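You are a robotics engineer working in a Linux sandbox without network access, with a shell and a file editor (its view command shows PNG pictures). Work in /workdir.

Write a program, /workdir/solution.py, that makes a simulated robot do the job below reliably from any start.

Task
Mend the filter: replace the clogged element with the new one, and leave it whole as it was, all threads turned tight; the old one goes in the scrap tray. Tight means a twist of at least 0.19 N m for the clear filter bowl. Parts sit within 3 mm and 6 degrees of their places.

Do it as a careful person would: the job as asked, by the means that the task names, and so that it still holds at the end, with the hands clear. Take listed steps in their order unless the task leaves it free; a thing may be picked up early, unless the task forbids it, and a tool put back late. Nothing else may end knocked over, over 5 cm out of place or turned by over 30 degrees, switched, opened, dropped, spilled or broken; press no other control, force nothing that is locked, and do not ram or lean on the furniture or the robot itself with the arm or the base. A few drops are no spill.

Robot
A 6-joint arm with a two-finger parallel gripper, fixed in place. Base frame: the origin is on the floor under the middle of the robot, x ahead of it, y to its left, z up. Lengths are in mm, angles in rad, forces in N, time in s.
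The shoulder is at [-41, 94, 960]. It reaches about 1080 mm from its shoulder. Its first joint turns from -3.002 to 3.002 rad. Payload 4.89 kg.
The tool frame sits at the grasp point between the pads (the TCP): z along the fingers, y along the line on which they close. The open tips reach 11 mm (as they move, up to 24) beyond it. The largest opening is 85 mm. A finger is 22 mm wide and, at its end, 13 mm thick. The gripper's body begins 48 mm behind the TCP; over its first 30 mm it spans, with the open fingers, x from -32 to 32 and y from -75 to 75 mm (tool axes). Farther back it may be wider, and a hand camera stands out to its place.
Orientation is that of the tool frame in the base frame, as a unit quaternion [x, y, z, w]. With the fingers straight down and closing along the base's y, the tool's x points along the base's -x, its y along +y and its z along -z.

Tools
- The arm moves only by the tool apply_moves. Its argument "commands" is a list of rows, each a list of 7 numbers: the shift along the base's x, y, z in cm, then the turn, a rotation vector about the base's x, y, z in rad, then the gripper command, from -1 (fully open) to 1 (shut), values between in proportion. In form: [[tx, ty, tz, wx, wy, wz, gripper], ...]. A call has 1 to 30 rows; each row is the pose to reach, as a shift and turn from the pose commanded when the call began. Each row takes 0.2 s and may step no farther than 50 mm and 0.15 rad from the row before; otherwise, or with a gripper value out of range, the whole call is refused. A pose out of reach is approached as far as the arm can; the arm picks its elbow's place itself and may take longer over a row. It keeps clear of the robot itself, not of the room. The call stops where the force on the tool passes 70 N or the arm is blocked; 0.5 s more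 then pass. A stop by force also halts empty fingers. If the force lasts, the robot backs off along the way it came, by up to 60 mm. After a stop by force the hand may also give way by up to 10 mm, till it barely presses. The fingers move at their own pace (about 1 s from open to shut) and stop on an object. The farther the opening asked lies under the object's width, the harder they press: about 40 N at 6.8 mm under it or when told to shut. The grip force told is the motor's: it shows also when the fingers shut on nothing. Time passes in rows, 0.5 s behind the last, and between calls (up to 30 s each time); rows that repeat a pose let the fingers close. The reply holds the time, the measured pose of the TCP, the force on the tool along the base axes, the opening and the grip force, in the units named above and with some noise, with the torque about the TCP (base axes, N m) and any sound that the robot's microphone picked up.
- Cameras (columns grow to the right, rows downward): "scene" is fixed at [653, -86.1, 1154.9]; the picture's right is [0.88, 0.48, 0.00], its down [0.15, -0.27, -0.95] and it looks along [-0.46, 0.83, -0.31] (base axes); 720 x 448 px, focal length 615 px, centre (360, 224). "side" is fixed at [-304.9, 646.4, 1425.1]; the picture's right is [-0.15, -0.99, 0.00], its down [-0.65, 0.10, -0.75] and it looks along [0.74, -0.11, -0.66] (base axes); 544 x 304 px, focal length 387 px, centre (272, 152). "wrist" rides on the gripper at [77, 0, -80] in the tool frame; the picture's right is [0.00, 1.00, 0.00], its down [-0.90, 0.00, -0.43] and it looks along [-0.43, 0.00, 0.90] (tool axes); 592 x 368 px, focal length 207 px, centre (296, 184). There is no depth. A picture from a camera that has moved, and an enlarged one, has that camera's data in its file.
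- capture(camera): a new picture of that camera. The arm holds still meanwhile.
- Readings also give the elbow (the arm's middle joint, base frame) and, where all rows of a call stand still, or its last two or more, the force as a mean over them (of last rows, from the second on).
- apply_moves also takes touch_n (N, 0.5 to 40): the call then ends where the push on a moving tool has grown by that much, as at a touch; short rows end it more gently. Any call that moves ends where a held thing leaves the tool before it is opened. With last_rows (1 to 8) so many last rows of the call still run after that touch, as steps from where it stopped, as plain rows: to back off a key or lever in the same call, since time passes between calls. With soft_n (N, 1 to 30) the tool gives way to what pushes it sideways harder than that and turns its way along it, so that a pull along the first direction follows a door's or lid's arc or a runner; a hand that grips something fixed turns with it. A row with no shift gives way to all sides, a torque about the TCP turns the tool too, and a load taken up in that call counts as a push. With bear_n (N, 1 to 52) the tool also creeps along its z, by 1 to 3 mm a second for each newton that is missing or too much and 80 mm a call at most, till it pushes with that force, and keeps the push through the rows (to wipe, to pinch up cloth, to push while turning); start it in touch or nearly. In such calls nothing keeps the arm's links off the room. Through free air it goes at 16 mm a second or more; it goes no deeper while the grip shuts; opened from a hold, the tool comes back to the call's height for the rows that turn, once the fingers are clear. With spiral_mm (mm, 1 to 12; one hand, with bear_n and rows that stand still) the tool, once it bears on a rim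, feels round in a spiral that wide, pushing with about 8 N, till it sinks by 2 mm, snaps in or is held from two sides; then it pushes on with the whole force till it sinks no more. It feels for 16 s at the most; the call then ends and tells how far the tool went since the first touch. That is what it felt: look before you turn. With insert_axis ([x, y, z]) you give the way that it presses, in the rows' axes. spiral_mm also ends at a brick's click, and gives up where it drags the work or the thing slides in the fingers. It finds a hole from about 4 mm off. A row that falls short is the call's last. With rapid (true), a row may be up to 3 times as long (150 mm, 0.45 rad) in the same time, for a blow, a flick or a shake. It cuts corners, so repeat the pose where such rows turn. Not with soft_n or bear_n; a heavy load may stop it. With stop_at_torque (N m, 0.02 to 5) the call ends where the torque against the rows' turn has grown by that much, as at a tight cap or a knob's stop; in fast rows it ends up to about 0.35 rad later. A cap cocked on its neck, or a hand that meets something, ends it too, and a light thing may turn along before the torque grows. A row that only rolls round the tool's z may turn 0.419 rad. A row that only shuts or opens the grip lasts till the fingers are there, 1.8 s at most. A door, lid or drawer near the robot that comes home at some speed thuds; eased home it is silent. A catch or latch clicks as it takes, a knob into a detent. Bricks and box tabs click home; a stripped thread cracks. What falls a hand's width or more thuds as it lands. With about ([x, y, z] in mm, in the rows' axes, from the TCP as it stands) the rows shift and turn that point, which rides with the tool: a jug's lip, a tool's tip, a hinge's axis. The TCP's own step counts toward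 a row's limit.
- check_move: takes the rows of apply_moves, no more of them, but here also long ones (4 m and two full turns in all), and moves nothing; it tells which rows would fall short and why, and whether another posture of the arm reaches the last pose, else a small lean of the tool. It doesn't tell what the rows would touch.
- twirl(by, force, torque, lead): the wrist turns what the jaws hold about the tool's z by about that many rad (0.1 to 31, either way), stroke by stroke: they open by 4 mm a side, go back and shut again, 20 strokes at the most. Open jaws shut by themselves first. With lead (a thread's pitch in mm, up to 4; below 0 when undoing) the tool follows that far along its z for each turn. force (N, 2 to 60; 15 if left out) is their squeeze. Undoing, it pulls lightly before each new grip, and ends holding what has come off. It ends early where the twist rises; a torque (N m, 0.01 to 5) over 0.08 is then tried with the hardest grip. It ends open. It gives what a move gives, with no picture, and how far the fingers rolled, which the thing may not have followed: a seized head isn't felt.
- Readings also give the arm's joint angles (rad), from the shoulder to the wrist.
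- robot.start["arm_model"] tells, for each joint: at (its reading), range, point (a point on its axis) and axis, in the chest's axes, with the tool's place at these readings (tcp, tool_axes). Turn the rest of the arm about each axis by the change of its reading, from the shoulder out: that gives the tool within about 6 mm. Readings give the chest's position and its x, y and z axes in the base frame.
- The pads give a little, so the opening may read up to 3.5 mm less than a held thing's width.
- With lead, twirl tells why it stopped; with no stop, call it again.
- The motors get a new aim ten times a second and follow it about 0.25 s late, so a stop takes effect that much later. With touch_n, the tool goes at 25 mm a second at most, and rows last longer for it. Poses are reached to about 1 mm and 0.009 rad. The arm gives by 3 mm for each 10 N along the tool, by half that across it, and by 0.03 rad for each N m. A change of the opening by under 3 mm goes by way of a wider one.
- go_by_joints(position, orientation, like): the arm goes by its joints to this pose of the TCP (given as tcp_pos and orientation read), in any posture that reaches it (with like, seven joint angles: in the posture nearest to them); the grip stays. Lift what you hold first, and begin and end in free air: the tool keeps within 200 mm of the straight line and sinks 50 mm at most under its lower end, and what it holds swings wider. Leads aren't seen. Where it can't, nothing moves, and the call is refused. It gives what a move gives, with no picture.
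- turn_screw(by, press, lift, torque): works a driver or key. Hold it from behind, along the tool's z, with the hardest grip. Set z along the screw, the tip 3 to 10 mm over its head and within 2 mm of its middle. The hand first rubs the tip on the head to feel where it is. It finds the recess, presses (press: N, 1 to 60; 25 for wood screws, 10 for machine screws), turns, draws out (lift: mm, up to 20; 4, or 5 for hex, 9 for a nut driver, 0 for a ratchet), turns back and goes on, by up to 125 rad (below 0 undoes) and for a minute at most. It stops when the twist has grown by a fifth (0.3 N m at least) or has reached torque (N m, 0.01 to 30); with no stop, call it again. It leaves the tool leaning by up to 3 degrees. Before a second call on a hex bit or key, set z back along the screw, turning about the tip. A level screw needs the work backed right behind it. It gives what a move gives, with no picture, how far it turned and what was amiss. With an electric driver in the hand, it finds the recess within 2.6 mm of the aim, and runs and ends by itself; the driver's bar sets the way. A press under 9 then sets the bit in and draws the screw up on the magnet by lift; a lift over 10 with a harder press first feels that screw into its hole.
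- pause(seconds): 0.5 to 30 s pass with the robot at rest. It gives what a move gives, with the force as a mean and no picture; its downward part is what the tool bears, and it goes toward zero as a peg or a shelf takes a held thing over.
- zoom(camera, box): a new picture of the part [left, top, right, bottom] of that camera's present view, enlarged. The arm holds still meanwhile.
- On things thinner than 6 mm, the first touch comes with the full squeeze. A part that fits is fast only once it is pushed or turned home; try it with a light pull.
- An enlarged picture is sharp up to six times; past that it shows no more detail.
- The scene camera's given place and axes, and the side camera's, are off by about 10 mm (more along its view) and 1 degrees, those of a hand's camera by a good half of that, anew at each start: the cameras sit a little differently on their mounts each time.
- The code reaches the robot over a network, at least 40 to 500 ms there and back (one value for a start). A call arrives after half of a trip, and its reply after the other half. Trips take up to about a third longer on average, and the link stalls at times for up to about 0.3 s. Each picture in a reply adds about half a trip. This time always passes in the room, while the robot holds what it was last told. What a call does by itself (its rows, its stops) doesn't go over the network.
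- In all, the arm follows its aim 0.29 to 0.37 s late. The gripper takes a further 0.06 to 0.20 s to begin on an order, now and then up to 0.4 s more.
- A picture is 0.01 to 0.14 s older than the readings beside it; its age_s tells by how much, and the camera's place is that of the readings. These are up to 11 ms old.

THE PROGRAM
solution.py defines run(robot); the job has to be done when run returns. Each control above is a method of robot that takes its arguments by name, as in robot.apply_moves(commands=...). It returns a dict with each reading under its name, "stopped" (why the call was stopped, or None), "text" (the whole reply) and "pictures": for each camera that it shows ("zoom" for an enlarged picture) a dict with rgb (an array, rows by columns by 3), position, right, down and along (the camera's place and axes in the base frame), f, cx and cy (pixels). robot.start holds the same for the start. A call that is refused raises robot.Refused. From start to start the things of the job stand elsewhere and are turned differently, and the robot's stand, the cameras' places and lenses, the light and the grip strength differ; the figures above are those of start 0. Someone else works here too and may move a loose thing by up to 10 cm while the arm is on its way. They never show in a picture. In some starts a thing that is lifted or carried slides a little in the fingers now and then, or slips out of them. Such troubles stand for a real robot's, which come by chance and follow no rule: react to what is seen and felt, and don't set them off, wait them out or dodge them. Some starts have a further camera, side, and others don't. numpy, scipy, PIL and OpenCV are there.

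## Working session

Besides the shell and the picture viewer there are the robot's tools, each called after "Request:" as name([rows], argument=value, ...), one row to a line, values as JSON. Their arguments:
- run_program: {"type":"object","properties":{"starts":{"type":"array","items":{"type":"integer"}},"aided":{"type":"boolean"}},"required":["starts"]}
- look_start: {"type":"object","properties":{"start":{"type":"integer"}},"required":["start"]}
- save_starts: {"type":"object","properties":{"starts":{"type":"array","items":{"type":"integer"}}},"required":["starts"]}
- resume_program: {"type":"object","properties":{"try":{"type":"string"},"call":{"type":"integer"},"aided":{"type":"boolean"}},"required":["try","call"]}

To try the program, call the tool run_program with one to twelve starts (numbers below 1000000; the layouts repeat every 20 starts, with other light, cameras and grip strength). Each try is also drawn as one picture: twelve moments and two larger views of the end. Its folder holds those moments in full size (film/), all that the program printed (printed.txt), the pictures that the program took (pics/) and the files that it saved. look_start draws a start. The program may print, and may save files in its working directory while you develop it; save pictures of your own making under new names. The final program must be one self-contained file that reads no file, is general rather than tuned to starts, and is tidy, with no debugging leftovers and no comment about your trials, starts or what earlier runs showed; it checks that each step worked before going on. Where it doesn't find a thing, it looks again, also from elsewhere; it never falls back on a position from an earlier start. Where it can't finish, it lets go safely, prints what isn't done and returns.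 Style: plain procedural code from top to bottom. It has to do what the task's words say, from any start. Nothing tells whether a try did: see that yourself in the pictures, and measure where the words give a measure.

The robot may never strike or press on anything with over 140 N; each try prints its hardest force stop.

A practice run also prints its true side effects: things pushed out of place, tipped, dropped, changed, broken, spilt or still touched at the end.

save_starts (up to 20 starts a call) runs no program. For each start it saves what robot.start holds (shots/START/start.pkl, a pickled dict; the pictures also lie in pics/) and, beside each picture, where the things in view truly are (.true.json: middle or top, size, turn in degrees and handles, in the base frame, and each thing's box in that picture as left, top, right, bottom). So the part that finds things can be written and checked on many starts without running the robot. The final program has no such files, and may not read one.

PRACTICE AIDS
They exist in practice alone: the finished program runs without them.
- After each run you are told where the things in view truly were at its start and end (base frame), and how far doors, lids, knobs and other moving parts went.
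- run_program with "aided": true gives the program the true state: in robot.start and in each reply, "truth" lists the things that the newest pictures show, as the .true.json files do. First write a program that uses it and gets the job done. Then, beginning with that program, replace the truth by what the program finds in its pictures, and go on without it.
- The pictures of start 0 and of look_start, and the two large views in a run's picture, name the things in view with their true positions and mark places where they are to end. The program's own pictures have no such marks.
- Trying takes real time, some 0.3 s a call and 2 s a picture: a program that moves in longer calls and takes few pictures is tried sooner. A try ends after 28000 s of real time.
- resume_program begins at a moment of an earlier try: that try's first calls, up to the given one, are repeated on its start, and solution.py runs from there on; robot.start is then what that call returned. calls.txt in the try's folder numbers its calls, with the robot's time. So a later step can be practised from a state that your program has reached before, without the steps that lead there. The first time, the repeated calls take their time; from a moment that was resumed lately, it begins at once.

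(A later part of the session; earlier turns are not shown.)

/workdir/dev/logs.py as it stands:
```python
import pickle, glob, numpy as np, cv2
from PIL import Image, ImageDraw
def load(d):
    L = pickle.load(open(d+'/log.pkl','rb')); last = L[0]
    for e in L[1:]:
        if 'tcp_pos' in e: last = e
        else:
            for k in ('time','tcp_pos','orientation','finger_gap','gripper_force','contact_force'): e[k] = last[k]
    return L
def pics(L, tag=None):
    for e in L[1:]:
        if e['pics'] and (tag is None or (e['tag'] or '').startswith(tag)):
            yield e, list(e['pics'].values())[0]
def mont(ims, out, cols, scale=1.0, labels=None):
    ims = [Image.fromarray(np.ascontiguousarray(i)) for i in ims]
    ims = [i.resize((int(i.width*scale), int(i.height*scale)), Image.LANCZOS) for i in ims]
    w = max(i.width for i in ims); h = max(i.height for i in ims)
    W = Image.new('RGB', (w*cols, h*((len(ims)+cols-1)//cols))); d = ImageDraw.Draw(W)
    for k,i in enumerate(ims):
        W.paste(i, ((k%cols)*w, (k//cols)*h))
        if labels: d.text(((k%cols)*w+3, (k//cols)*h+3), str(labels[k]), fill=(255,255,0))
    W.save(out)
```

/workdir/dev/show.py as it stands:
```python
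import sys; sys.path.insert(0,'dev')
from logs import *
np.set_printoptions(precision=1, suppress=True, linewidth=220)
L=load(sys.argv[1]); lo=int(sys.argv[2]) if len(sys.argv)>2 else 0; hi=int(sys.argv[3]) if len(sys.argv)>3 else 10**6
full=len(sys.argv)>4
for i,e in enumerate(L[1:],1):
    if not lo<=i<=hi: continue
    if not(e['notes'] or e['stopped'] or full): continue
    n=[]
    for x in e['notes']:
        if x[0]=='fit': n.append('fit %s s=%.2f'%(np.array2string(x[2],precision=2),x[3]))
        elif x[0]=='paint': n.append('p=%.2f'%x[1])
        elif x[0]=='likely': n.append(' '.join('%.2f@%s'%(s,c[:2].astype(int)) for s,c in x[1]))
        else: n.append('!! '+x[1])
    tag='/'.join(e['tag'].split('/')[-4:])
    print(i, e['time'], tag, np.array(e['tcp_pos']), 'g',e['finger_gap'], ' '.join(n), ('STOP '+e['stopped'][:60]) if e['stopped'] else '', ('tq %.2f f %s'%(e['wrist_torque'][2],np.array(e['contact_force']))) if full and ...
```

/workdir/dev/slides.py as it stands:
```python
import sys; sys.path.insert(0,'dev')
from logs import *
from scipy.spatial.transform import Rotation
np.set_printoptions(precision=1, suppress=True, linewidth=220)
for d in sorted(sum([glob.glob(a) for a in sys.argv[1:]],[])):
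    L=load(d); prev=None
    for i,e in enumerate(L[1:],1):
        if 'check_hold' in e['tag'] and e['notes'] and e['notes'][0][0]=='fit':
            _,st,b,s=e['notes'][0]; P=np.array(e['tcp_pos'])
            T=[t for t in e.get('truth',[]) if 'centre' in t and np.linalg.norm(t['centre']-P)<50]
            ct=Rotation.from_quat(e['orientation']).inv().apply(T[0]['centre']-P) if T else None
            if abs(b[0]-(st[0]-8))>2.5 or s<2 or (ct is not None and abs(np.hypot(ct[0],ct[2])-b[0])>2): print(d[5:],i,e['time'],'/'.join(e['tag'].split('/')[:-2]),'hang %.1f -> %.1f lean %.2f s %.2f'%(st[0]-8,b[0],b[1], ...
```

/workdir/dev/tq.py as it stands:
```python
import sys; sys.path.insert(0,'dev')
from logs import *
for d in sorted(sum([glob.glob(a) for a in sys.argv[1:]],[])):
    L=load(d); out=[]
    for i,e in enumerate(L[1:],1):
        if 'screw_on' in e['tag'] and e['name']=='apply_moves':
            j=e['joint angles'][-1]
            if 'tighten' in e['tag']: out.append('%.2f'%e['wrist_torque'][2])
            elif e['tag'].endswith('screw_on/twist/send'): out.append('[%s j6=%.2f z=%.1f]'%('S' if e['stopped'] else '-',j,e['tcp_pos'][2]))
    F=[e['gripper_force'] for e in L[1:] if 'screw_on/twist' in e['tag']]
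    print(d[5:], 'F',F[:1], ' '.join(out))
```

```bash
cd /workdir && sed -n 420,845p dev/main.py
```

```text
def over_seat():
    return np.linalg.norm((hand()[0] - state.seat)[:2]) < 10


def seated(part):
    """The element's centre if it sits on the filter's seat, else None."""
    look_at_seat()
    centre = locate(part, state.seat + part.half * UP, 4)
    if centre is not None and np.linalg.norm((centre - state.seat)[:2]) < 2.8:
        return centre


def bowl_height():
    """How high the bowl's lower rim is over the seat, or None if the bowl is not on the filter."""
    look_at_seat()
    centre = state.seat + (BOWL.half + 3) * UP
    view = close_view(centre)
    centre, score = fit(view, RING_FRONT, upright, centre, (0, 0, 9), (1, 1, 1))
    if score > 1.2 and paint_score(view, *upright(centre), BOWL.paint[:1])[0] > 0.5:
        return centre[2] - BOWL.half - state.seat[2]


def red_patch(view):
    """The largest red patch at the height of the tray's rim, as a rectangle of map cells, or None."""
    red = (sample(view["red"], project(view, plane(TRAY_RIM))) > 0.5).astype(np.uint8)
    red = cv2.morphologyEx(red, cv2.MORPH_OPEN, np.ones((3, 3), np.uint8))
    red[np.linalg.norm(GRID - state.seat[:2], axis=2) > 500] = 0
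    patches = cv2.findContours(red, cv2.RETR_EXTERNAL, cv2.CHAIN_APPROX_NONE)[0]
    patches = [patch for patch in patches if cv2.contourArea(patch) * CELL ** 2 > 1500]
    if patches:
        corners = cv2.boxPoints(cv2.minAreaRect(max(patches, key=cv2.contourArea)))
        return corners * CELL + GRID[0, 0]


def find_tray():
    """The scrap tray's middle and the direction of its long side."""
    for place in places_to_look(state.last_place.get("tray", state.seat)):
        for _ in range(3):
            corners = red_patch(overview(place))
            if corners is None:
                break
            short, long = sorted(np.diff(corners[:3], axis=0), key=np.linalg.norm)
            whole = abs(np.linalg.norm(long) - 120) < 20 and abs(np.linalg.norm(short) - 100) < 20
            from_above = np.linalg.norm(corners.mean(0) - place[:2]) < 40
            place = corners.mean(0)
            if whole and from_above:
                state.last_place["tray"] = place
                return place, unit(long)
    raise Trouble("the scrap tray is not to be found")


def clearance(blocked):
    """The distance from each cell of the bench map to the nearest blocked one."""
    blocked = cv2.morphologyEx(blocked.astype(np.uint8), cv2.MORPH_OPEN, np.ones((2, 2), np.uint8))
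    return cv2.distanceTransform(1 - blocked, cv2.DIST_L2, 5) * CELL


def free_spot():
    """A place on the mat near the filter, well within reach and well away from other things."""
    room = clearance(~state.free)
    reach = np.linalg.norm(GRID - state.pivot, axis=2)
    merit = 4 * np.minimum(room, 90) - np.linalg.norm(GRID - state.seat[:2], axis=2) - 0.3 * reach
    merit[(room < 55) | (reach > 800) | (reach < 400)] = -np.inf
    if np.isinf(merit.max()):
        raise Trouble("no free place is in sight")
    return GRID.reshape(-1, 2)[merit.argmax()]


# ---------------------------------------------------------------- picking up and setting down

def choose_grasp(part, centre):
    """The yaw with most room for the fingers, and the least pitch at which the arm reaches."""
    blocked = state.seen & ~state.free & (np.linalg.norm(GRID - centre[:2], axis=2) > 1.3 * part.radius + 12)
    room = clearance(blocked)

    def merit(turn):
        offsets = np.outer([-1.7, -1, 1, 1.7], heading(bearing(centre) + turn + np.pi / 2)[:2])
        fingers = centre[:2] + offsets * (part.opening / 2 + 10)
        return min(sample(room, (fingers - GRID[0, 0]) / CELL + 0.5).min(), 30) - 2 * abs(turn)

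    turns = sorted(np.radians(np.arange(-90, 91, 15)), key=merit, reverse=True)
    way = [at_height(centre, TRAVEL + 5), centre + part.grip * UP]
    for turn, pitch in [(turns[0], 0)] + [(0, lean) for lean in (0.15, 0.3, 0.45, 0.6)]:
        yaw = bearing(centre) + turn
        if reachable([position + 8 * heading(bearing(centre)) for position in way], yaw, pitch):
            return yaw, pitch
    raise Trouble(f"the {part.name} is out of reach")


def close_on(part):
    set_fingers(0)
    if not part.width - 4.5 < state.reading["finger_gap"] < part.width + 5.5:
        raise Trouble(f"the fingers did not close on the {part.name}")


def take_hold(part):
    """Note that a standing part has been gripped and is now carried."""
    state.held, state.hang, state.lean = part, part.grip, hand()[2]


def check_hold():
    """Measure how far the held part hangs under the TCP, and at which pitch of the hand it is upright."""
    position, rotation = tool_frame()

    def poses(rows):
        axes = rotation.apply(np.c_[-np.sin(rows[:, 1]), np.zeros(len(rows)), -np.cos(rows[:, 1])])
        return position - axes * rows[:, :1], axes

    start = np.array([state.hang + 8, state.lean])
    view = close_view(poses(start[None])[0][0] + 10 * UP)
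    (hang, lean), score = fit(view, state.held.outline, poses, start, (18, 0.45), (1, 0.03))
    if score < 1.5:
        raise Trouble(f"the {state.held.name} does not sit properly in the fingers")
    state.hang = hang
    if abs(lean - state.lean) > 0.06:
        state.lean = lean


def pick(part, centre):
    """Come down on a standing part, looking on the way, and lift it. False if it is no longer there."""
    yaw, pitch = choose_grasp(part, centre)
    set_fingers(part.opening)
    travel(at_height(centre, TRAVEL), yaw, pitch)
    for height in (None, part.half + 28, part.grip):
        if height and move(centre + height * UP, yaw, pitch, step=5, touch_n=8):
            raise Trouble(f"the fingers met something near the {part.name}")
        centre = locate(part, centre)
        if centre is None:
            return False
    settle(centre + part.grip * UP, yaw, pitch)
    close_on(part)
    take_hold(part)
    rise()
    check_hold()
    return True


def fetch(part):
    """Find a loose part and pick it up, following it if someone moves it."""
    for _ in range(4):
        known = state.last_place.get(part.name)
        centre = search(part)
        if known is None or np.linalg.norm(centre[:2] - known[:2]) > 25:
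            centre = search(part)
        if pick(part, centre):
            return
    raise Trouble(f"the {part.name} was not where it had been seen")


def carry_to(place, yaw):
    """Bring the held part over a place, upright, and check how it is held."""
    rise()
    state.last_place[state.held.name] = place
    move(np.r_[place[:2], hand()[0][2]], yaw, state.lean)
    check_hold()
    rise()


def held_foot():
    """The height of the held part's lower end."""
    return hand()[0][2] - state.hang - state.held.half


def lower_to(place, yaw, clear, force):
    """Lower the held part from clear mm over a place until it touches."""
    foot = place + (state.hang + state.held.half) * UP
    settle(foot + clear * UP, yaw, state.lean)
    if not move(foot - 10 * UP, yaw, state.lean, step=3, touch_n=force):
        raise Trouble(f"the {state.held.name} touched nothing")


def release():
    part, state.held = state.held, None
    set_fingers(part.opening)
    rise()


def set_down(place, yaw, ground):
    """Stand the held part on the mat or in the red tray. False if the place turns out not to be clear."""
    carry_to(place, yaw)
    view = wide_view()
    room = dots(*[arc(radius, 0, 0, 95, 10) for radius in (8, 18, state.held.radius + 12)])
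    if paint_score(view, *upright(place), [(ground, room)])[0] < 0.85:
        return False
    lower_to(place, yaw, 25, 3)
    check_hold()
    if held_foot() > place[2] + 6:
        raise Trouble(f"the {state.held.name} came down on something")
    release()
    return True


def park():
    """Stand the held part on a free place of the bench."""
    for _ in range(4):
        spot = free_spot()
        if set_down(at_height(spot, 0), bearing(spot), "mat"):
            return
        state.free[np.linalg.norm(GRID - spot, axis=2) < 20] = False
    raise Trouble(f"there is no room for the {state.held.name}")


def free_hand():
    """Get the hand empty and up in the air, whatever has happened."""
    try:
        if state.held:
            park()
    except Trouble:
        if state.held:
            move(at_height(hand()[0], 30), step=5, touch_n=3)
    state.held = None
    if state.opening < NEW.opening:
        set_fingers(min(85, max(NEW.opening, state.reading["finger_gap"] + 20)))
    rise()


# ---------------------------------------------------------------- the bowl's thread

def wrist_middle():
    """The yaw at which the wrist of the upright hand is in the middle of its range."""
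    return state.reading["joint angles"][0]


def grip_bowl(height, yaw):
    """Take a new grip on the bowl, whose rim is this high over the seat."""
    set_fingers(BOWL.opening)
    position = state.seat + (height + BOWL.half + BOWL.grip) * UP
    if abs(yaw - hand()[1]) > 0.2:
        twist(yaw - hand()[1])
    settle(position, yaw, 0)
    close_on(BOWL)


def unscrew(height):
    """Undo the bowl stroke by stroke until a light pull lifts it."""
    for _ in range(6):
        grip_bowl(height, wrist_middle() - STROKE)
        for angle, step in ((0.5, 0.1), (2 * STROKE - 0.5, 0.35)):
            twist(angle, THREAD_PITCH * angle / (2 * np.pi), step)
        height += THREAD_PITCH * STROKE / np.pi
        if height > THREAD_DEPTH - 0.3:
            position, height = hand()[0], THREAD_DEPTH
            if not move(position + 10 * UP, step=2, touch_n=10):
                return
            move(position)
    raise Trouble("the bowl does not come off")


def tighten():
    """Turn on in small steps. True once the twist has been felt to be enough."""
    twists = []
    while len(twists) < 20 and hand()[1] > wrist_middle() - STROKE - 0.1:
        twist(-0.05)
        twists.append(state.reading["wrist_torque"][2])
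        if twists[-1] > TIGHT or len(twists) >= 3 and np.mean(twists[-3:]) > 0.8 * TIGHT:
            return True
    return False


def screw_on(height):
    """Turn the gripped bowl down its thread and make it tight."""
    for _ in range(7):
        yaw = hand()[1]
        snug = twist(wrist_middle() - STROKE - yaw, step=0.2, bear_n=5, stop_at_torque=0.15)
        if snug and tighten():
            return
        height = max(0, height - THREAD_PITCH * (yaw - hand()[1]) / (2 * np.pi))
        grip_bowl(height, wrist_middle() + STROKE)
    raise Trouble("the bowl does not get tight")


# ---------------------------------------------------------------- the job

def solve_mount(sightings, cap):
    """The hand camera's true mount and the cap's true place, from views with the cap seen in each."""
    def misfit(values):
        errors = [values[:3] / 6, values[3:6] / 0.015]
        for view, seen in sightings:
            expected, distance = in_camera(mounted(view, values[:6]), values[6:]), np.linalg.norm(seen)
            errors += [(unit(expected) - unit(seen)) * distance / 0.15, [(np.linalg.norm(expected) / distance - 1) / 0.01]]
        return np.concatenate(errors)

    solution = least_squares(misfit, np.r_[state.mount, cap], loss="soft_l1", x_scale=[1] * 3 + [0.01] * 3 + [1] * 3)
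    return solution.x[:6], solution.x[6:]


def measure_filter(cap):
    """Look at the old element's cap from all round, to measure the filter and the hand camera's mount."""
    sightings, facing = [], bearing(cap)
    state.mount = np.zeros(6)
    for pose in (None, (0, 0.45, 80), (0.3, 0, 50), (-1.3, 0, 90), (-2.8, 0, 45), (-2.8, 0, -10)):
        if pose:
            turn, pitch, distance = pose
            position = cap - attitude(facing + turn, pitch).apply(distance * UP)
            if move(position, facing + turn, pitch, **(dict(step=5, touch_n=8) if distance < 0 else {})):
                raise Trouble("the fingers met the filter")
        view = close_view(cap)
        found, score = fit(view, CAP, upright, cap, (14, 14, 12 if pose else 28), (1, 1, 3))
        if score < 1.5:
            return False
        sightings.append((view, in_camera(view, found)))
        state.mount, cap = solve_mount(sightings, found)
    state.seat = cap - 2 * OLD.half * UP
    state.bench = state.seat[2] - SEAT_HEIGHT
    return True


def find_filter():
    set_fingers(85)
    height = SEAT_HEIGHT + 2 * OLD.half
    guesses = [(0, hand()[0])]
    for camera in state.robot.start["pictures"]:
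        if camera != "wrist":
            view = fixed_view(camera)
            state.mat_seen |= sample(view["mat"], project(view, plane(0))) > 0.8
            guesses += likely_places(view, height, FILTER_PAINT)
    guesses = [place for _, place in sorted(guesses, key=lambda guess: -guess[0])]
    for place in itertools.chain(guesses[:2], places_to_look(guesses[0])):
        view = overview(place - 60 * heading(bearing(place))[:len(place)])
        for _, cap in likely_places(view, height, FILTER_PAINT):
            if measure_filter(cap):
                return
            if hand()[0][2] < state.bench + OVERVIEW - 10:
                break
    raise Trouble("the filter is not to be found")


def take_bowl_off():
    overview(state.seat - 110 * heading(bearing(state.seat)))
    height = bowl_height()
    if height is None:
        if state.bowl_home is None:
            raise Trouble("no bowl is seen on the filter")
        return
    if state.bowl_home is None:
        state.bowl_home = height
    unscrew(max(0, height - state.bowl_home))
    take_hold(BOWL)
    rise()
    check_hold()
    park()


def scrap_old_element():
    middle, long_side = find_tray()
    centre = seated(OLD)
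    if centre is None:
        fetch(OLD)
    elif not pick(OLD, centre):
        raise Trouble("the clogged element was lost from sight")
    yaw = bearing(middle)
    if abs(state.lean) < 0.1:
        yaw += (np.arctan2(long_side[1], long_side[0]) - yaw) % np.pi - np.pi / 2
    if not set_down(at_height(middle, TRAY_FLOOR), yaw, "red"):
        raise Trouble("the tray is no longer where it was seen")
    if locate(OLD, at_height(middle, TRAY_FLOOR + OLD.half)) is None:
        raise Trouble("the clogged element is not seen in the tray")


def fit_new_element():
    if seated(NEW) is not None:
        return
    fetch(NEW)
    yaw = bearing(state.seat)
    carry_to(state.seat, yaw)
    lower_to(state.seat, yaw, 40, 5)
    check_hold()
    if held_foot() > state.seat[2] + 4:
        send([row()] * 5, bear_n=8, spiral_mm=4, insert_axis=[0, 0, -1])
        check_hold()
    if held_foot() > state.seat[2] + 4:
        raise Trouble("the new element does not go down on its seat")
    release()
    if seated(NEW) is None:
        raise Trouble("the new element is not seen on its seat")


def put_bowl_on():
    height = bowl_height()
    if height is not None:
        unscrew(max(0, height - state.bowl_home))
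        take_hold(BOWL)
        park()
    if seated(NEW) is None:
        fit_new_element()
    fetch(BOWL)
    yaw = bearing(state.seat) + STROKE - 0.2
    carry_to(state.seat, yaw)
    if abs(state.lean) > 0.05:
        raise Trouble("the bowl is held aslant")
    state.lean = 0
    lower_to(state.seat, yaw, 2 * NEW.half + 12, 4)
    if held_foot() > state.seat[2] + 30:
        raise Trouble("the bowl does not go down over the element")
    state.held = None
    screw_on(THREAD_DEPTH)
    height = bowl_height()
    if height is None or height > state.bowl_home + 1.5:
        raise Trouble("the bowl is not fully down")


def run(robot):
    start = robot.start
    vars(state).update(
        robot=robot, reading=start, opening=85, held=None, bench=BENCH_GUESS, mount=np.zeros(6), mat=None,
        bowl_home=None, last_place={}, pivot=np.add(start["chest position"], start["arm_model"]["point"][0])[:2],
        **{name: np.zeros(GRID.shape[:2], bool) for name in ("free", "seen", "mat_seen")})
    steps = [("find the filter", find_filter),
             ("take the bowl off", take_bowl_off),
             ("put the clogged element in the scrap tray", scrap_old_element),
             ("fit the new element", fit_new_element),
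             ("screw the bowl on tight", put_bowl_on)]
    for index, (title, step) in enumerate(steps):
        for _ in range(ATTEMPTS):
            try:
                step()
                break
            except (Trouble, robot.Refused) as trouble:
                print(f"While trying to {title}: {trouble}")
                free_hand()
        else:
            print("Not done:", "; ".join(title for title, _ in steps[index:]))
            return
    print("The filter is mended.")
```

View /workdir/start0/pics/000_scene.png

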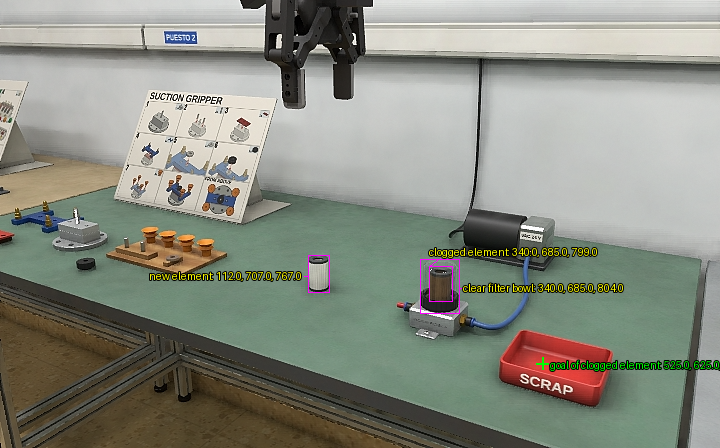

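```bash
cd /workdir && python3 dev/show.py runs/015_start47 | cut -c1-220 | head -70; python3 dev/tq.py 'runs/015_*'; ls runs/015_start47; cat runs/015_start47/printed.txt
```

```text
2 1.1 find_filter/fixed_view [ 214.   603.5 1049. ] g 85.2 0.93@[336 464] 0.57@[296 772]  
3 1.1 find_filter/fixed_view [ 214.   603.5 1049. ] g 85.2 0.85@[336 532] 0.61@[-604  784] 0.57@[-564  784]  
6 8.5 find_filter/overview/wide_view [ 326.5  446.8 1020.1] g 85.2 0.81@[344 540] 0.69@[292 820] 0.62@[292 860]  
7 8.5 find_filter/measure_filter/close_view [ 326.5  446.8 1020.1] g 85.2 fit [338.8 532.5 843.1] s=2.38  
9 12.8 find_filter/measure_filter/close_view [321.2 503.1 915.5] g 85.2 fit [337.85 528.3  837.25] s=2.04  
11 15.6 find_filter/measure_filter/close_view [345.1 536.2 878.2] g 85.2 fit [343.41 538.07 831.75] s=2.48  
13 19.6 find_filter/measure_filter/close_view [339.4 534.1 917.6] g 85.2 fit [342.   536.11 826.24] s=2.92  
15 23.3 find_filter/measure_filter/close_view [340.9 535.7 870.5] g 85.2 fit [340.14 534.44 824.97] s=2.83  
17 27.2 find_filter/measure_filter/close_view [339.4 535.3 815.1] g 85.2 fit [340.02 534.87 825.04] s=2.50  
25 38.8 take_bowl_off/bowl_height/close_view [341.2 531.8 889.8] g 72.7 fit [340.38 534.63 803.59] s=2.57 p=0.65  
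55 93.0 take_bowl_off/check_hold/close_view [340.8 534.  893.4] g 50.3 fit [ 9.9  -0.01] s=3.12  
57 97.8 set_down/carry_to/check_hold/close_view [258.7 435.6 890.8] g 50.3 fit [ 9.45 -0.  ] s=2.63  
58 97.8 take_bowl_off/park/set_down/wide_view [258.7 435.6 890.8] g 50.3 p=0.95  
63 106.1 set_down/lower_to/move/send [259.3 435.1 780.6] g 50.3  STOP stopped in row 10: the force on the tool changed by as much  
64 106.1 park/set_down/check_hold/close_view [259.3 435.1 780.6] g 50.3 fit [9.2  0.01] s=2.19  
75 118.3 scrap_old_element/seated/locate/close_view [338.6 532.2 889.6] g 71.8 fit [340.53 534.63 798.19] s=2.88 p=0.95  
79 123.2 scrap_old_element/pick/locate/close_view [342.1 536.5 892.6] g 52.1 fit [340.18 534.78 798.19] s=2.91 p=0.95  
81 125.9 scrap_old_element/pick/locate/close_view [340.5 535.4 853.5] g 52.1 fit [340.33 534.78 798.19] s=2.89 p=0.95  
83 128.9 scrap_old_element/pick/locate/close_view [342.2 534.8 810.3] g 52.1 fit [340.18 534.93 798.19] s=3.12 p=0.96  
90 136.6 scrap_old_element/pick/check_hold/close_view [339.7 534.9 891.1] g 31.5 fit [12.85 -0.01] s=2.91  
92 138.9 set_down/carry_to/check_hold/close_view [526.5 479.4 891.4] g 31.5 fit [12.25 -0.02] s=3.01  
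93 138.9 scrap_old_element/set_down/wide_view [526.5 479.4 891.4] g 31.5 p=1.00  
98 147.4 set_down/lower_to/move/send [525.6 476.4 782.5] g 31.5  STOP stopped in row 11: the force on the tool changed by as much  
99 147.4 scrap_old_element/set_down/check_hold/close_view [525.6 476.4 782.5] g 31.5 fit [12.3 -0. ] s=3.07  
102 151.3 scrap_old_element/locate/close_view [524.7 475.1 891.9] g 52.4 fit [525.7  476.   770.19] s=3.90 p=0.96  
105 155.1 fit_new_element/seated/locate/close_view [340.6 535.6 893.8] g 72.4 fit [337.23 528.73 798.19] s=1.01  
108 157.1 fetch/search/overview/wide_view [ 361.2  567.4 1016.1] g 72.4 0.96@[364 656] 0.79@[284 828] 0.78@[ 208 1028]  
109 157.1 fetch/search/locate/close_view [ 361.2  567.4 1016.1] g 72.4 fit [364.   656.35 766.19] s=3.72 p=0.96  
112 159.9 fetch/search/overview/wide_view [ 378.1  694.4 1019. ] g 72.4 0.93@[364 660] 0.78@[632 820] 0.76@[ 252 1032]  
113 159.9 fetch/search/locate/close_view [ 378.1  694.4 1019. ] g 72.4 fit [363.5  656.45 766.19] s=2.23 p=0.97  
117 164.2 fetch/pick/locate/close_view [362.6 657.3 890.9] g 52.4 fit [364.15 656.3  766.19] s=3.45 p=0.96  
119 168.1 fetch/pick/locate/close_view [366.7 656.2 822.3] g 52.4 fit [364.   656.3  766.19] s=3.57 p=0.96  
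121 171.0 fetch/pick/locate/close_view [363.  656.9 778.9] g 52.4 fit [364.   656.15 766.19] s=3.71 p=0.96  
128 179.0 fetch/pick/check_hold/close_view [364.9 656.7 891.2] g 31.9 fit [12.7 -0. ] s=3.27  
130 181.0 fit_new_element/carry_to/check_hold/close_view [338.8 536.  889.3] g 31.9 fit [12.75 -0.  ] s=3.17  
136 190.3 fit_new_element/lower_to/move/send [340.3 535.4 811.2] g 31.9  STOP stopped in row 15: the force on the tool changed by as much  
137 190.3 fit_new_element/check_hold/close_view [340.3 535.4 811.2] g 31.9 fit [13.3  -0.03] s=2.73  
142 196.5 fit_new_element/seated/locate/close_view [340.3 534.3 890.1] g 71.7 fit [340.38 534.98 798.19] s=3.43 p=0.97  
145 198.9 put_bowl_on/bowl_height/close_view [340.3 534.4 891.7] g 71.7 fit [340.38 534.63 815.59] s=0.73  
148 201.4 put_bowl_on/seated/locate/close_view [340.2 535.2 891.4] g 71.7 fit [340.38 534.78 798.19] s=3.42 p=0.97  
151 203.4 fetch/search/overview/wide_view [ 275.6  472.2 1021.1] g 71.7 0.66@[276 804] 0.62@[640 600] 0.60@[644 756]  
152 203.4 fetch/search/locate/close_view [ 275.6  472.2 1021.1] g 71.7 fit [290.05 806.15 771.19] s=0.54  
153 203.4 fetch/search/locate/close_view [ 275.6  472.2 1021.1] g 71.7 fit [647.   603.6  771.19] s=0.57  
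154 203.4 fetch/search/locate/close_view [ 275.6  472.2 1021.1] g 71.7 fit [628.6  765.85 771.19] s=0.32  
157 207.1 fetch/search/overview/wide_view [ 402.1  339.3 1018.4] g 71.7 0.82@[256 436] 0.69@[248 896] 0.60@[448 876]  
158 207.1 fetch/search/locate/close_view [ 402.1  339.3 1018.4] g 71.7 fit [259.25 434.35 771.19] s=2.67 p=0.92  
162 211.6 fetch/pick/locate/close_view [260.  431.3 889. ] g 71.7 fit [259.6  434.   771.19] s=2.67 p=0.78  
164 215.1 fetch/pick/locate/close_view [258.4 433.2 832.1] g 71.7 fit [259.45 433.8  771.19] s=2.27 p=0.95  
166 218.4 fetch/pick/locate/close_view [260.4 433.6 780.5] g 71.7 fit [259.45 433.95 771.19] s=2.25 p=0.74  
173 226.9 fetch/pick/check_hold/close_view [259.7 431.7 889.2] g 50.2 fit [ 8.05 -0.02] s=2.82  
175 231.8 put_bowl_on/carry_to/check_hold/close_view [339.9 537.  891.1] g 50.2 fit [ 8.9  -0.02] s=3.43  
181 241.9 put_bowl_on/lower_to/move/send [340.9 535.5 817.6] g 50.2  STOP stopped in row 3: the force on the tool changed by as much a 
198 284.1 put_bowl_on/screw_on/twist/send [339.6 535.  812.9] g 50.8  STOP stopped in row 24: the torque grew by the amount asked; the  
207 294.7 put_bowl_on/bowl_height/close_view [340.2 534.3 890.8] g 71.9 fit [340.38 534.63 802.64] s=2.60 p=0.57  
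015_start41 F [25.9] [- j6=2.80 z=817.5] [- j6=2.80 z=815.1] [S j6=1.54 z=813.4] 0.23 0.29 0.34 0.37 0.38
015_start42 F [27.1] [- j6=2.81 z=817.2] [- j6=2.81 z=814.4] [S j6=2.28 z=813.9] 0.24 0.24 0.33 0.34 0.38
015_start43 F [29.3] [- j6=2.79 z=816.7] [- j6=2.79 z=813.9] [S j6=2.14 z=813.2] 0.24 0.29 0.33 0.37 0.32
015_start44 F [21.7] [- j6=2.80 z=815.4] [- j6=2.80 z=813.2] [S j6=1.52 z=813.2] 0.27 0.31 0.33 0.33 0.35
015_start45 F [28.7] [- j6=2.80 z=817.1] [- j6=2.80 z=815.2] [S j6=1.49 z=813.0] 0.25 0.32 0.32 0.32 0.36 0.50
015_start46 F [40.0] [- j6=2.80 z=816.1] [- j6=2.80 z=814.9] [S j6=1.51 z=813.1] 0.23 0.28 0.32 0.33 0.37 [- j6=2.80 z=815.6] [- j6=2.80 z=814.2] [S j6=1.49 z=812.5] 0.23 0.28 0.32 0.33 0.36
015_start47 F [40.7] [- j6=2.80 z=815.6] [- j6=2.79 z=815.3] [S j6=1.44 z=812.9] 0.24 0.25 0.30 0.37 0.34
015_start48 F [26.1] [- j6=2.80 z=815.2] [- j6=2.80 z=813.4] [S j6=1.50 z=812.2] 0.25 0.35 0.35 0.36 [- j6=2.80 z=814.7] [- j6=2.80 z=813.9] [S j6=1.50 z=812.7] 0.22 0.28 0.31 0.31 0.39 [- j6=2.80 z=815.4] [- j6=2.80 z=814.4] [S j6=1.49 z=813.2] 0.23 0.27 0.33 0.32 0.30 0.84 [- j6=2.80 z=815.7] [- j6=2.79 z=813.9] [S j6=1.52 z=812.4] 0.24 0.30 0.36 0.36
015_start49 F [29.9] [- j6=2.79 z=838.1] [- j6=2.81 z=814.0] [S j6=1.47 z=813.3] 0.24 0.29 0.32 0.34 0.37
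015_start50 F [40.9] [- j6=2.80 z=816.8] [- j6=2.80 z=813.7] [S j6=2.43 z=812.6] 0.23 0.27 0.34 0.30 0.34 0.78
015_start53 F [37.4] [- j6=2.79 z=817.0] [- j6=2.80 z=814.8] [S j6=1.50 z=812.6] 0.24 0.27 0.33 0.33 0.35
015_start59 F [25.1] [- j6=2.80 z=821.4] [- j6=2.80 z=814.7] [- j6=2.80 z=814.4] [S j6=-1.79 z=813.3] 0.31 0.31 0.35 0.37
calls.txt
film
film.png
log.pkl
pics
printed.txt
solution.py
The filter is mended.
```

```bash
cd /workdir && cat runs/014_start40/printed.txt; python3 dev/show.py runs/014_start40 | grep -n -B4 -A8 '!!' | cut -c1-220 | head -60; python3 dev/slides.py 'runs/015_*' | cut -c1-200
```

```text
While trying to fit the new element: the new element left the fingers
The filter is mended.
31-114 154.9 fetch/pick/locate/close_view [113.3 705.9 891.8] g 51.6 fit [111.35 706.85 766.76] s=3.70 p=0.96  
32-116 158.9 fetch/pick/locate/close_view [111.  706.8 822.2] g 51.6 fit [111.2  707.2  766.76] s=4.24 p=0.95  
33-118 161.7 fetch/pick/locate/close_view [111.1 706.8 778.5] g 51.6 fit [111.05 706.85 766.76] s=4.23 p=0.96  
34-122 166.4 fetch/pick/check_hold/close_view [111.6 707.2 892.3] g 31.3 fit [12.05 -0.01] s=3.07  
35:123 168.6 fit_new_element/carry_to/move/send [307.8 687.9 891.1] g 0.0 !! the new element left the fingers STOP stopped in row 6: the held thing left the tool; the commande 
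36-127 172.9 fit_new_element/seated/locate/close_view [339.2 684.3 891.8] g 72.4 fit [338.47 680.84 798.76] s=0.74  
37-130 174.7 fetch/search/overview/wide_view [ 354.8  721.9 1019.4] g 72.4 0.94@[164 700] 0.79@[272 976] 0.78@[588 872]  
38-131 174.7 fetch/search/locate/close_view [ 354.8  721.9 1019.4] g 72.4 fit [164.   701.8  766.76] s=3.74 p=0.94  
39-134 177.1 fetch/search/overview/wide_view [ 169.8  741.  1021.3] g 72.4 0.96@[164 708] 0.77@[360 944] 0.77@[668 792]  
40-135 177.1 fetch/search/locate/close_view [ 169.8  741.  1021.3] g 72.4 fit [164.2  707.   766.76] s=2.63 p=0.96  
41-139 180.8 fetch/pick/locate/close_view [163.2 706.7 891.9] g 52.2 fit [163.25 707.35 766.76] s=3.73 p=0.96  
42-141 184.8 fetch/pick/locate/close_view [164.7 708.7 820.2] g 52.2 fit [153.15 715.6  766.76] s=0.17  
43-145 188.0 fetch/search/overview/wide_view [ 169.5  747.1 1020. ] g 52.2 0.96@[228 704] 0.79@[312 944] 0.79@[ 84 972]  
015_start41 64 107.7 take_bowl_off/park/set_down hang 7.8 -> 7.4 lean 0.04 s 1.78 [ 1.2 -0.3  8. ] clear filter bowl 0
015_start44 54 102.4 take_bowl_off/park/set_down/carry_to hang 8.6 -> 10.6 lean -0.03 s 2.35 [0.6 0.4 8.1] clear filter bowl 0
015_start44 62 113.1 take_bowl_off/park/set_down hang 10.6 -> 9.4 lean -0.01 s 1.87 [-0.1 -0.2  8. ] clear filter bowl 0
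015_start44 175 254.7 put_bowl_on/fetch/pick hang 9.0 -> 9.7 lean -0.02 s 2.85 [0.8 0.1 7.5] clear filter bowl 0
015_start46 255 373.7 put_bowl_on/park/set_down hang 9.2 -> 9.1 lean -0.00 s 2.00 [-0.1  0.2  8.5] clear filter bowl 0
015_start49 54 102.2 take_bowl_off hang 9.0 -> 31.8 lean -0.00 s 3.07 [ 0.4  0.8 31.7] clear filter bowl 1
015_start49 168 264.6 put_bowl_on/fetch/pick hang 9.0 -> 26.5 lean -0.00 s 2.97 [-0.6 -0.2 27. ] clear filter bowl 0
015_start49 171 271.3 put_bowl_on/carry_to hang 26.5 -> 29.9 lean -0.02 s 3.48 [-0.5 -0.1 29.7] clear filter bowl 0
015_start59 91 151.6 scrap_old_element/set_down/carry_to hang 11.6 -> 4.1 lean 0.01 s 2.80 [ 0.3 -0.2  4.3] clogged element 0
015_start59 197 277.9 put_bowl_on/carry_to hang 7.6 -> 12.7 lean 0.06 s 2.75 [ 1.7  0.1 12.7] clear filter bowl 1
```

```bash
cd /workdir && python3 - <<'E'
import sys; sys.path.insert(0,'dev')
from logs import *
L=load('runs/015_start47')
print(L[0]['truth'])
print(L[64]['text'][:1500])
for e in L[1:]:
    if e['name']=='check_move': print({k:v for k,v in e.items() if k not in('kw','mount','truth','pics')}); break
print(L[0]['arm_model'])
E
```

```text
[{'name': 'new element', 'centre': [364.0, 657.0, 767.0], 'size': [33.0, 33.0, 54.0], 'yaw': 163.0, 'tilt': 0, 'foot_top_z': [740.0, 794.0]}, {'name': 'clear filter bowl', 'centre': [340.0, 535.0, 804.0], 'size': [56.0, 56.0, 64.0], 'yaw': 0.0, 'tilt': 0, 'foot_top_z': [772.0, 836.0]}, {'name': 'clogged element', 'centre': [340.0, 535.0, 799.0], 'size': [33.0, 33.0, 54.0], 'yaw': 0.0, 'tilt': 0, 'foot_top_z': [772.0, 826.0]}, {'name': 'scrap tray', 'top': [525.0, 475.0, 744.0], 'size': [114.0, 94.0], 'yaw': 0.0}]
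1.31 times; it has an f, cx and cy of its own
{'stopped': None, 'text': 'every row is in reach', 'every row is in reach': '', 'name': 'check_move', 'tag': 'find_filter/overview/reachable', 'bench': 740, 'notes': [], 'time': 1.1, 'tcp_pos': [214.0, 603.5, 1049.0], 'orientation': [0.0, 1.0, 0.0, 0.0], 'finger_gap': 85.2, 'gripper_force': 0.1, 'contact_force': [0.2, -0.3, 0.8]}
{'at': [1.10444, 0.29479, 0.0, 1.46974, 1.76453, 1.5708, 1.10462], 'range': [[-2.96706, 2.96706], [-1.65806, 1.95477], [0.0, 0.0], [0.03491, 2.86234], [-1.15192, 4.76475], [-2.96706, 2.96706], [-3.05433, 3.05433]], 'point': [[60.0, 0.0, 0.0], [-63.3, 62.1, 0.0], [-63.3, 62.1, 0.0], [109.3, 113.4, 406.7], [282.2, 457.0, 331.2], [168.8, 514.1, 331.2], [213.8, 603.4, 231.2]], 'axis': [[0.0, 0.0, 1.0], [-0.8932, 0.4497, 0.0], [0.0, 0.0, 0.0], [-0.8932, 0.4497, 0.0], [0.8932, -0.4497, 0.0], [-0.4497, -0.8932, 0.0001], [0.0, -0.0001, -1.0]], 'slides': [False, False, False, False, False, False, False], 'tcp': [213.8, 603.4, 89.2], 'tool_axes': [[-1.0, 0.0002, 0.0], [0.0002, 1.0, -0.0001], [0.0, -0.0001, -1.0]]}
```

```bash
cd /workdir && python3 - <<'E'
import sys; sys.path.insert(0,'dev')
from logs import *
L=load('runs/015_start47')
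idx=[6,25,57,58,64,83,92,151,157,158,162,166]
mont([list(L[i]['pics'].values())[0]['rgb'] for i in idx],'/tmp/a.png',3,0.8,idx)
E
```

```text
(no output)
```

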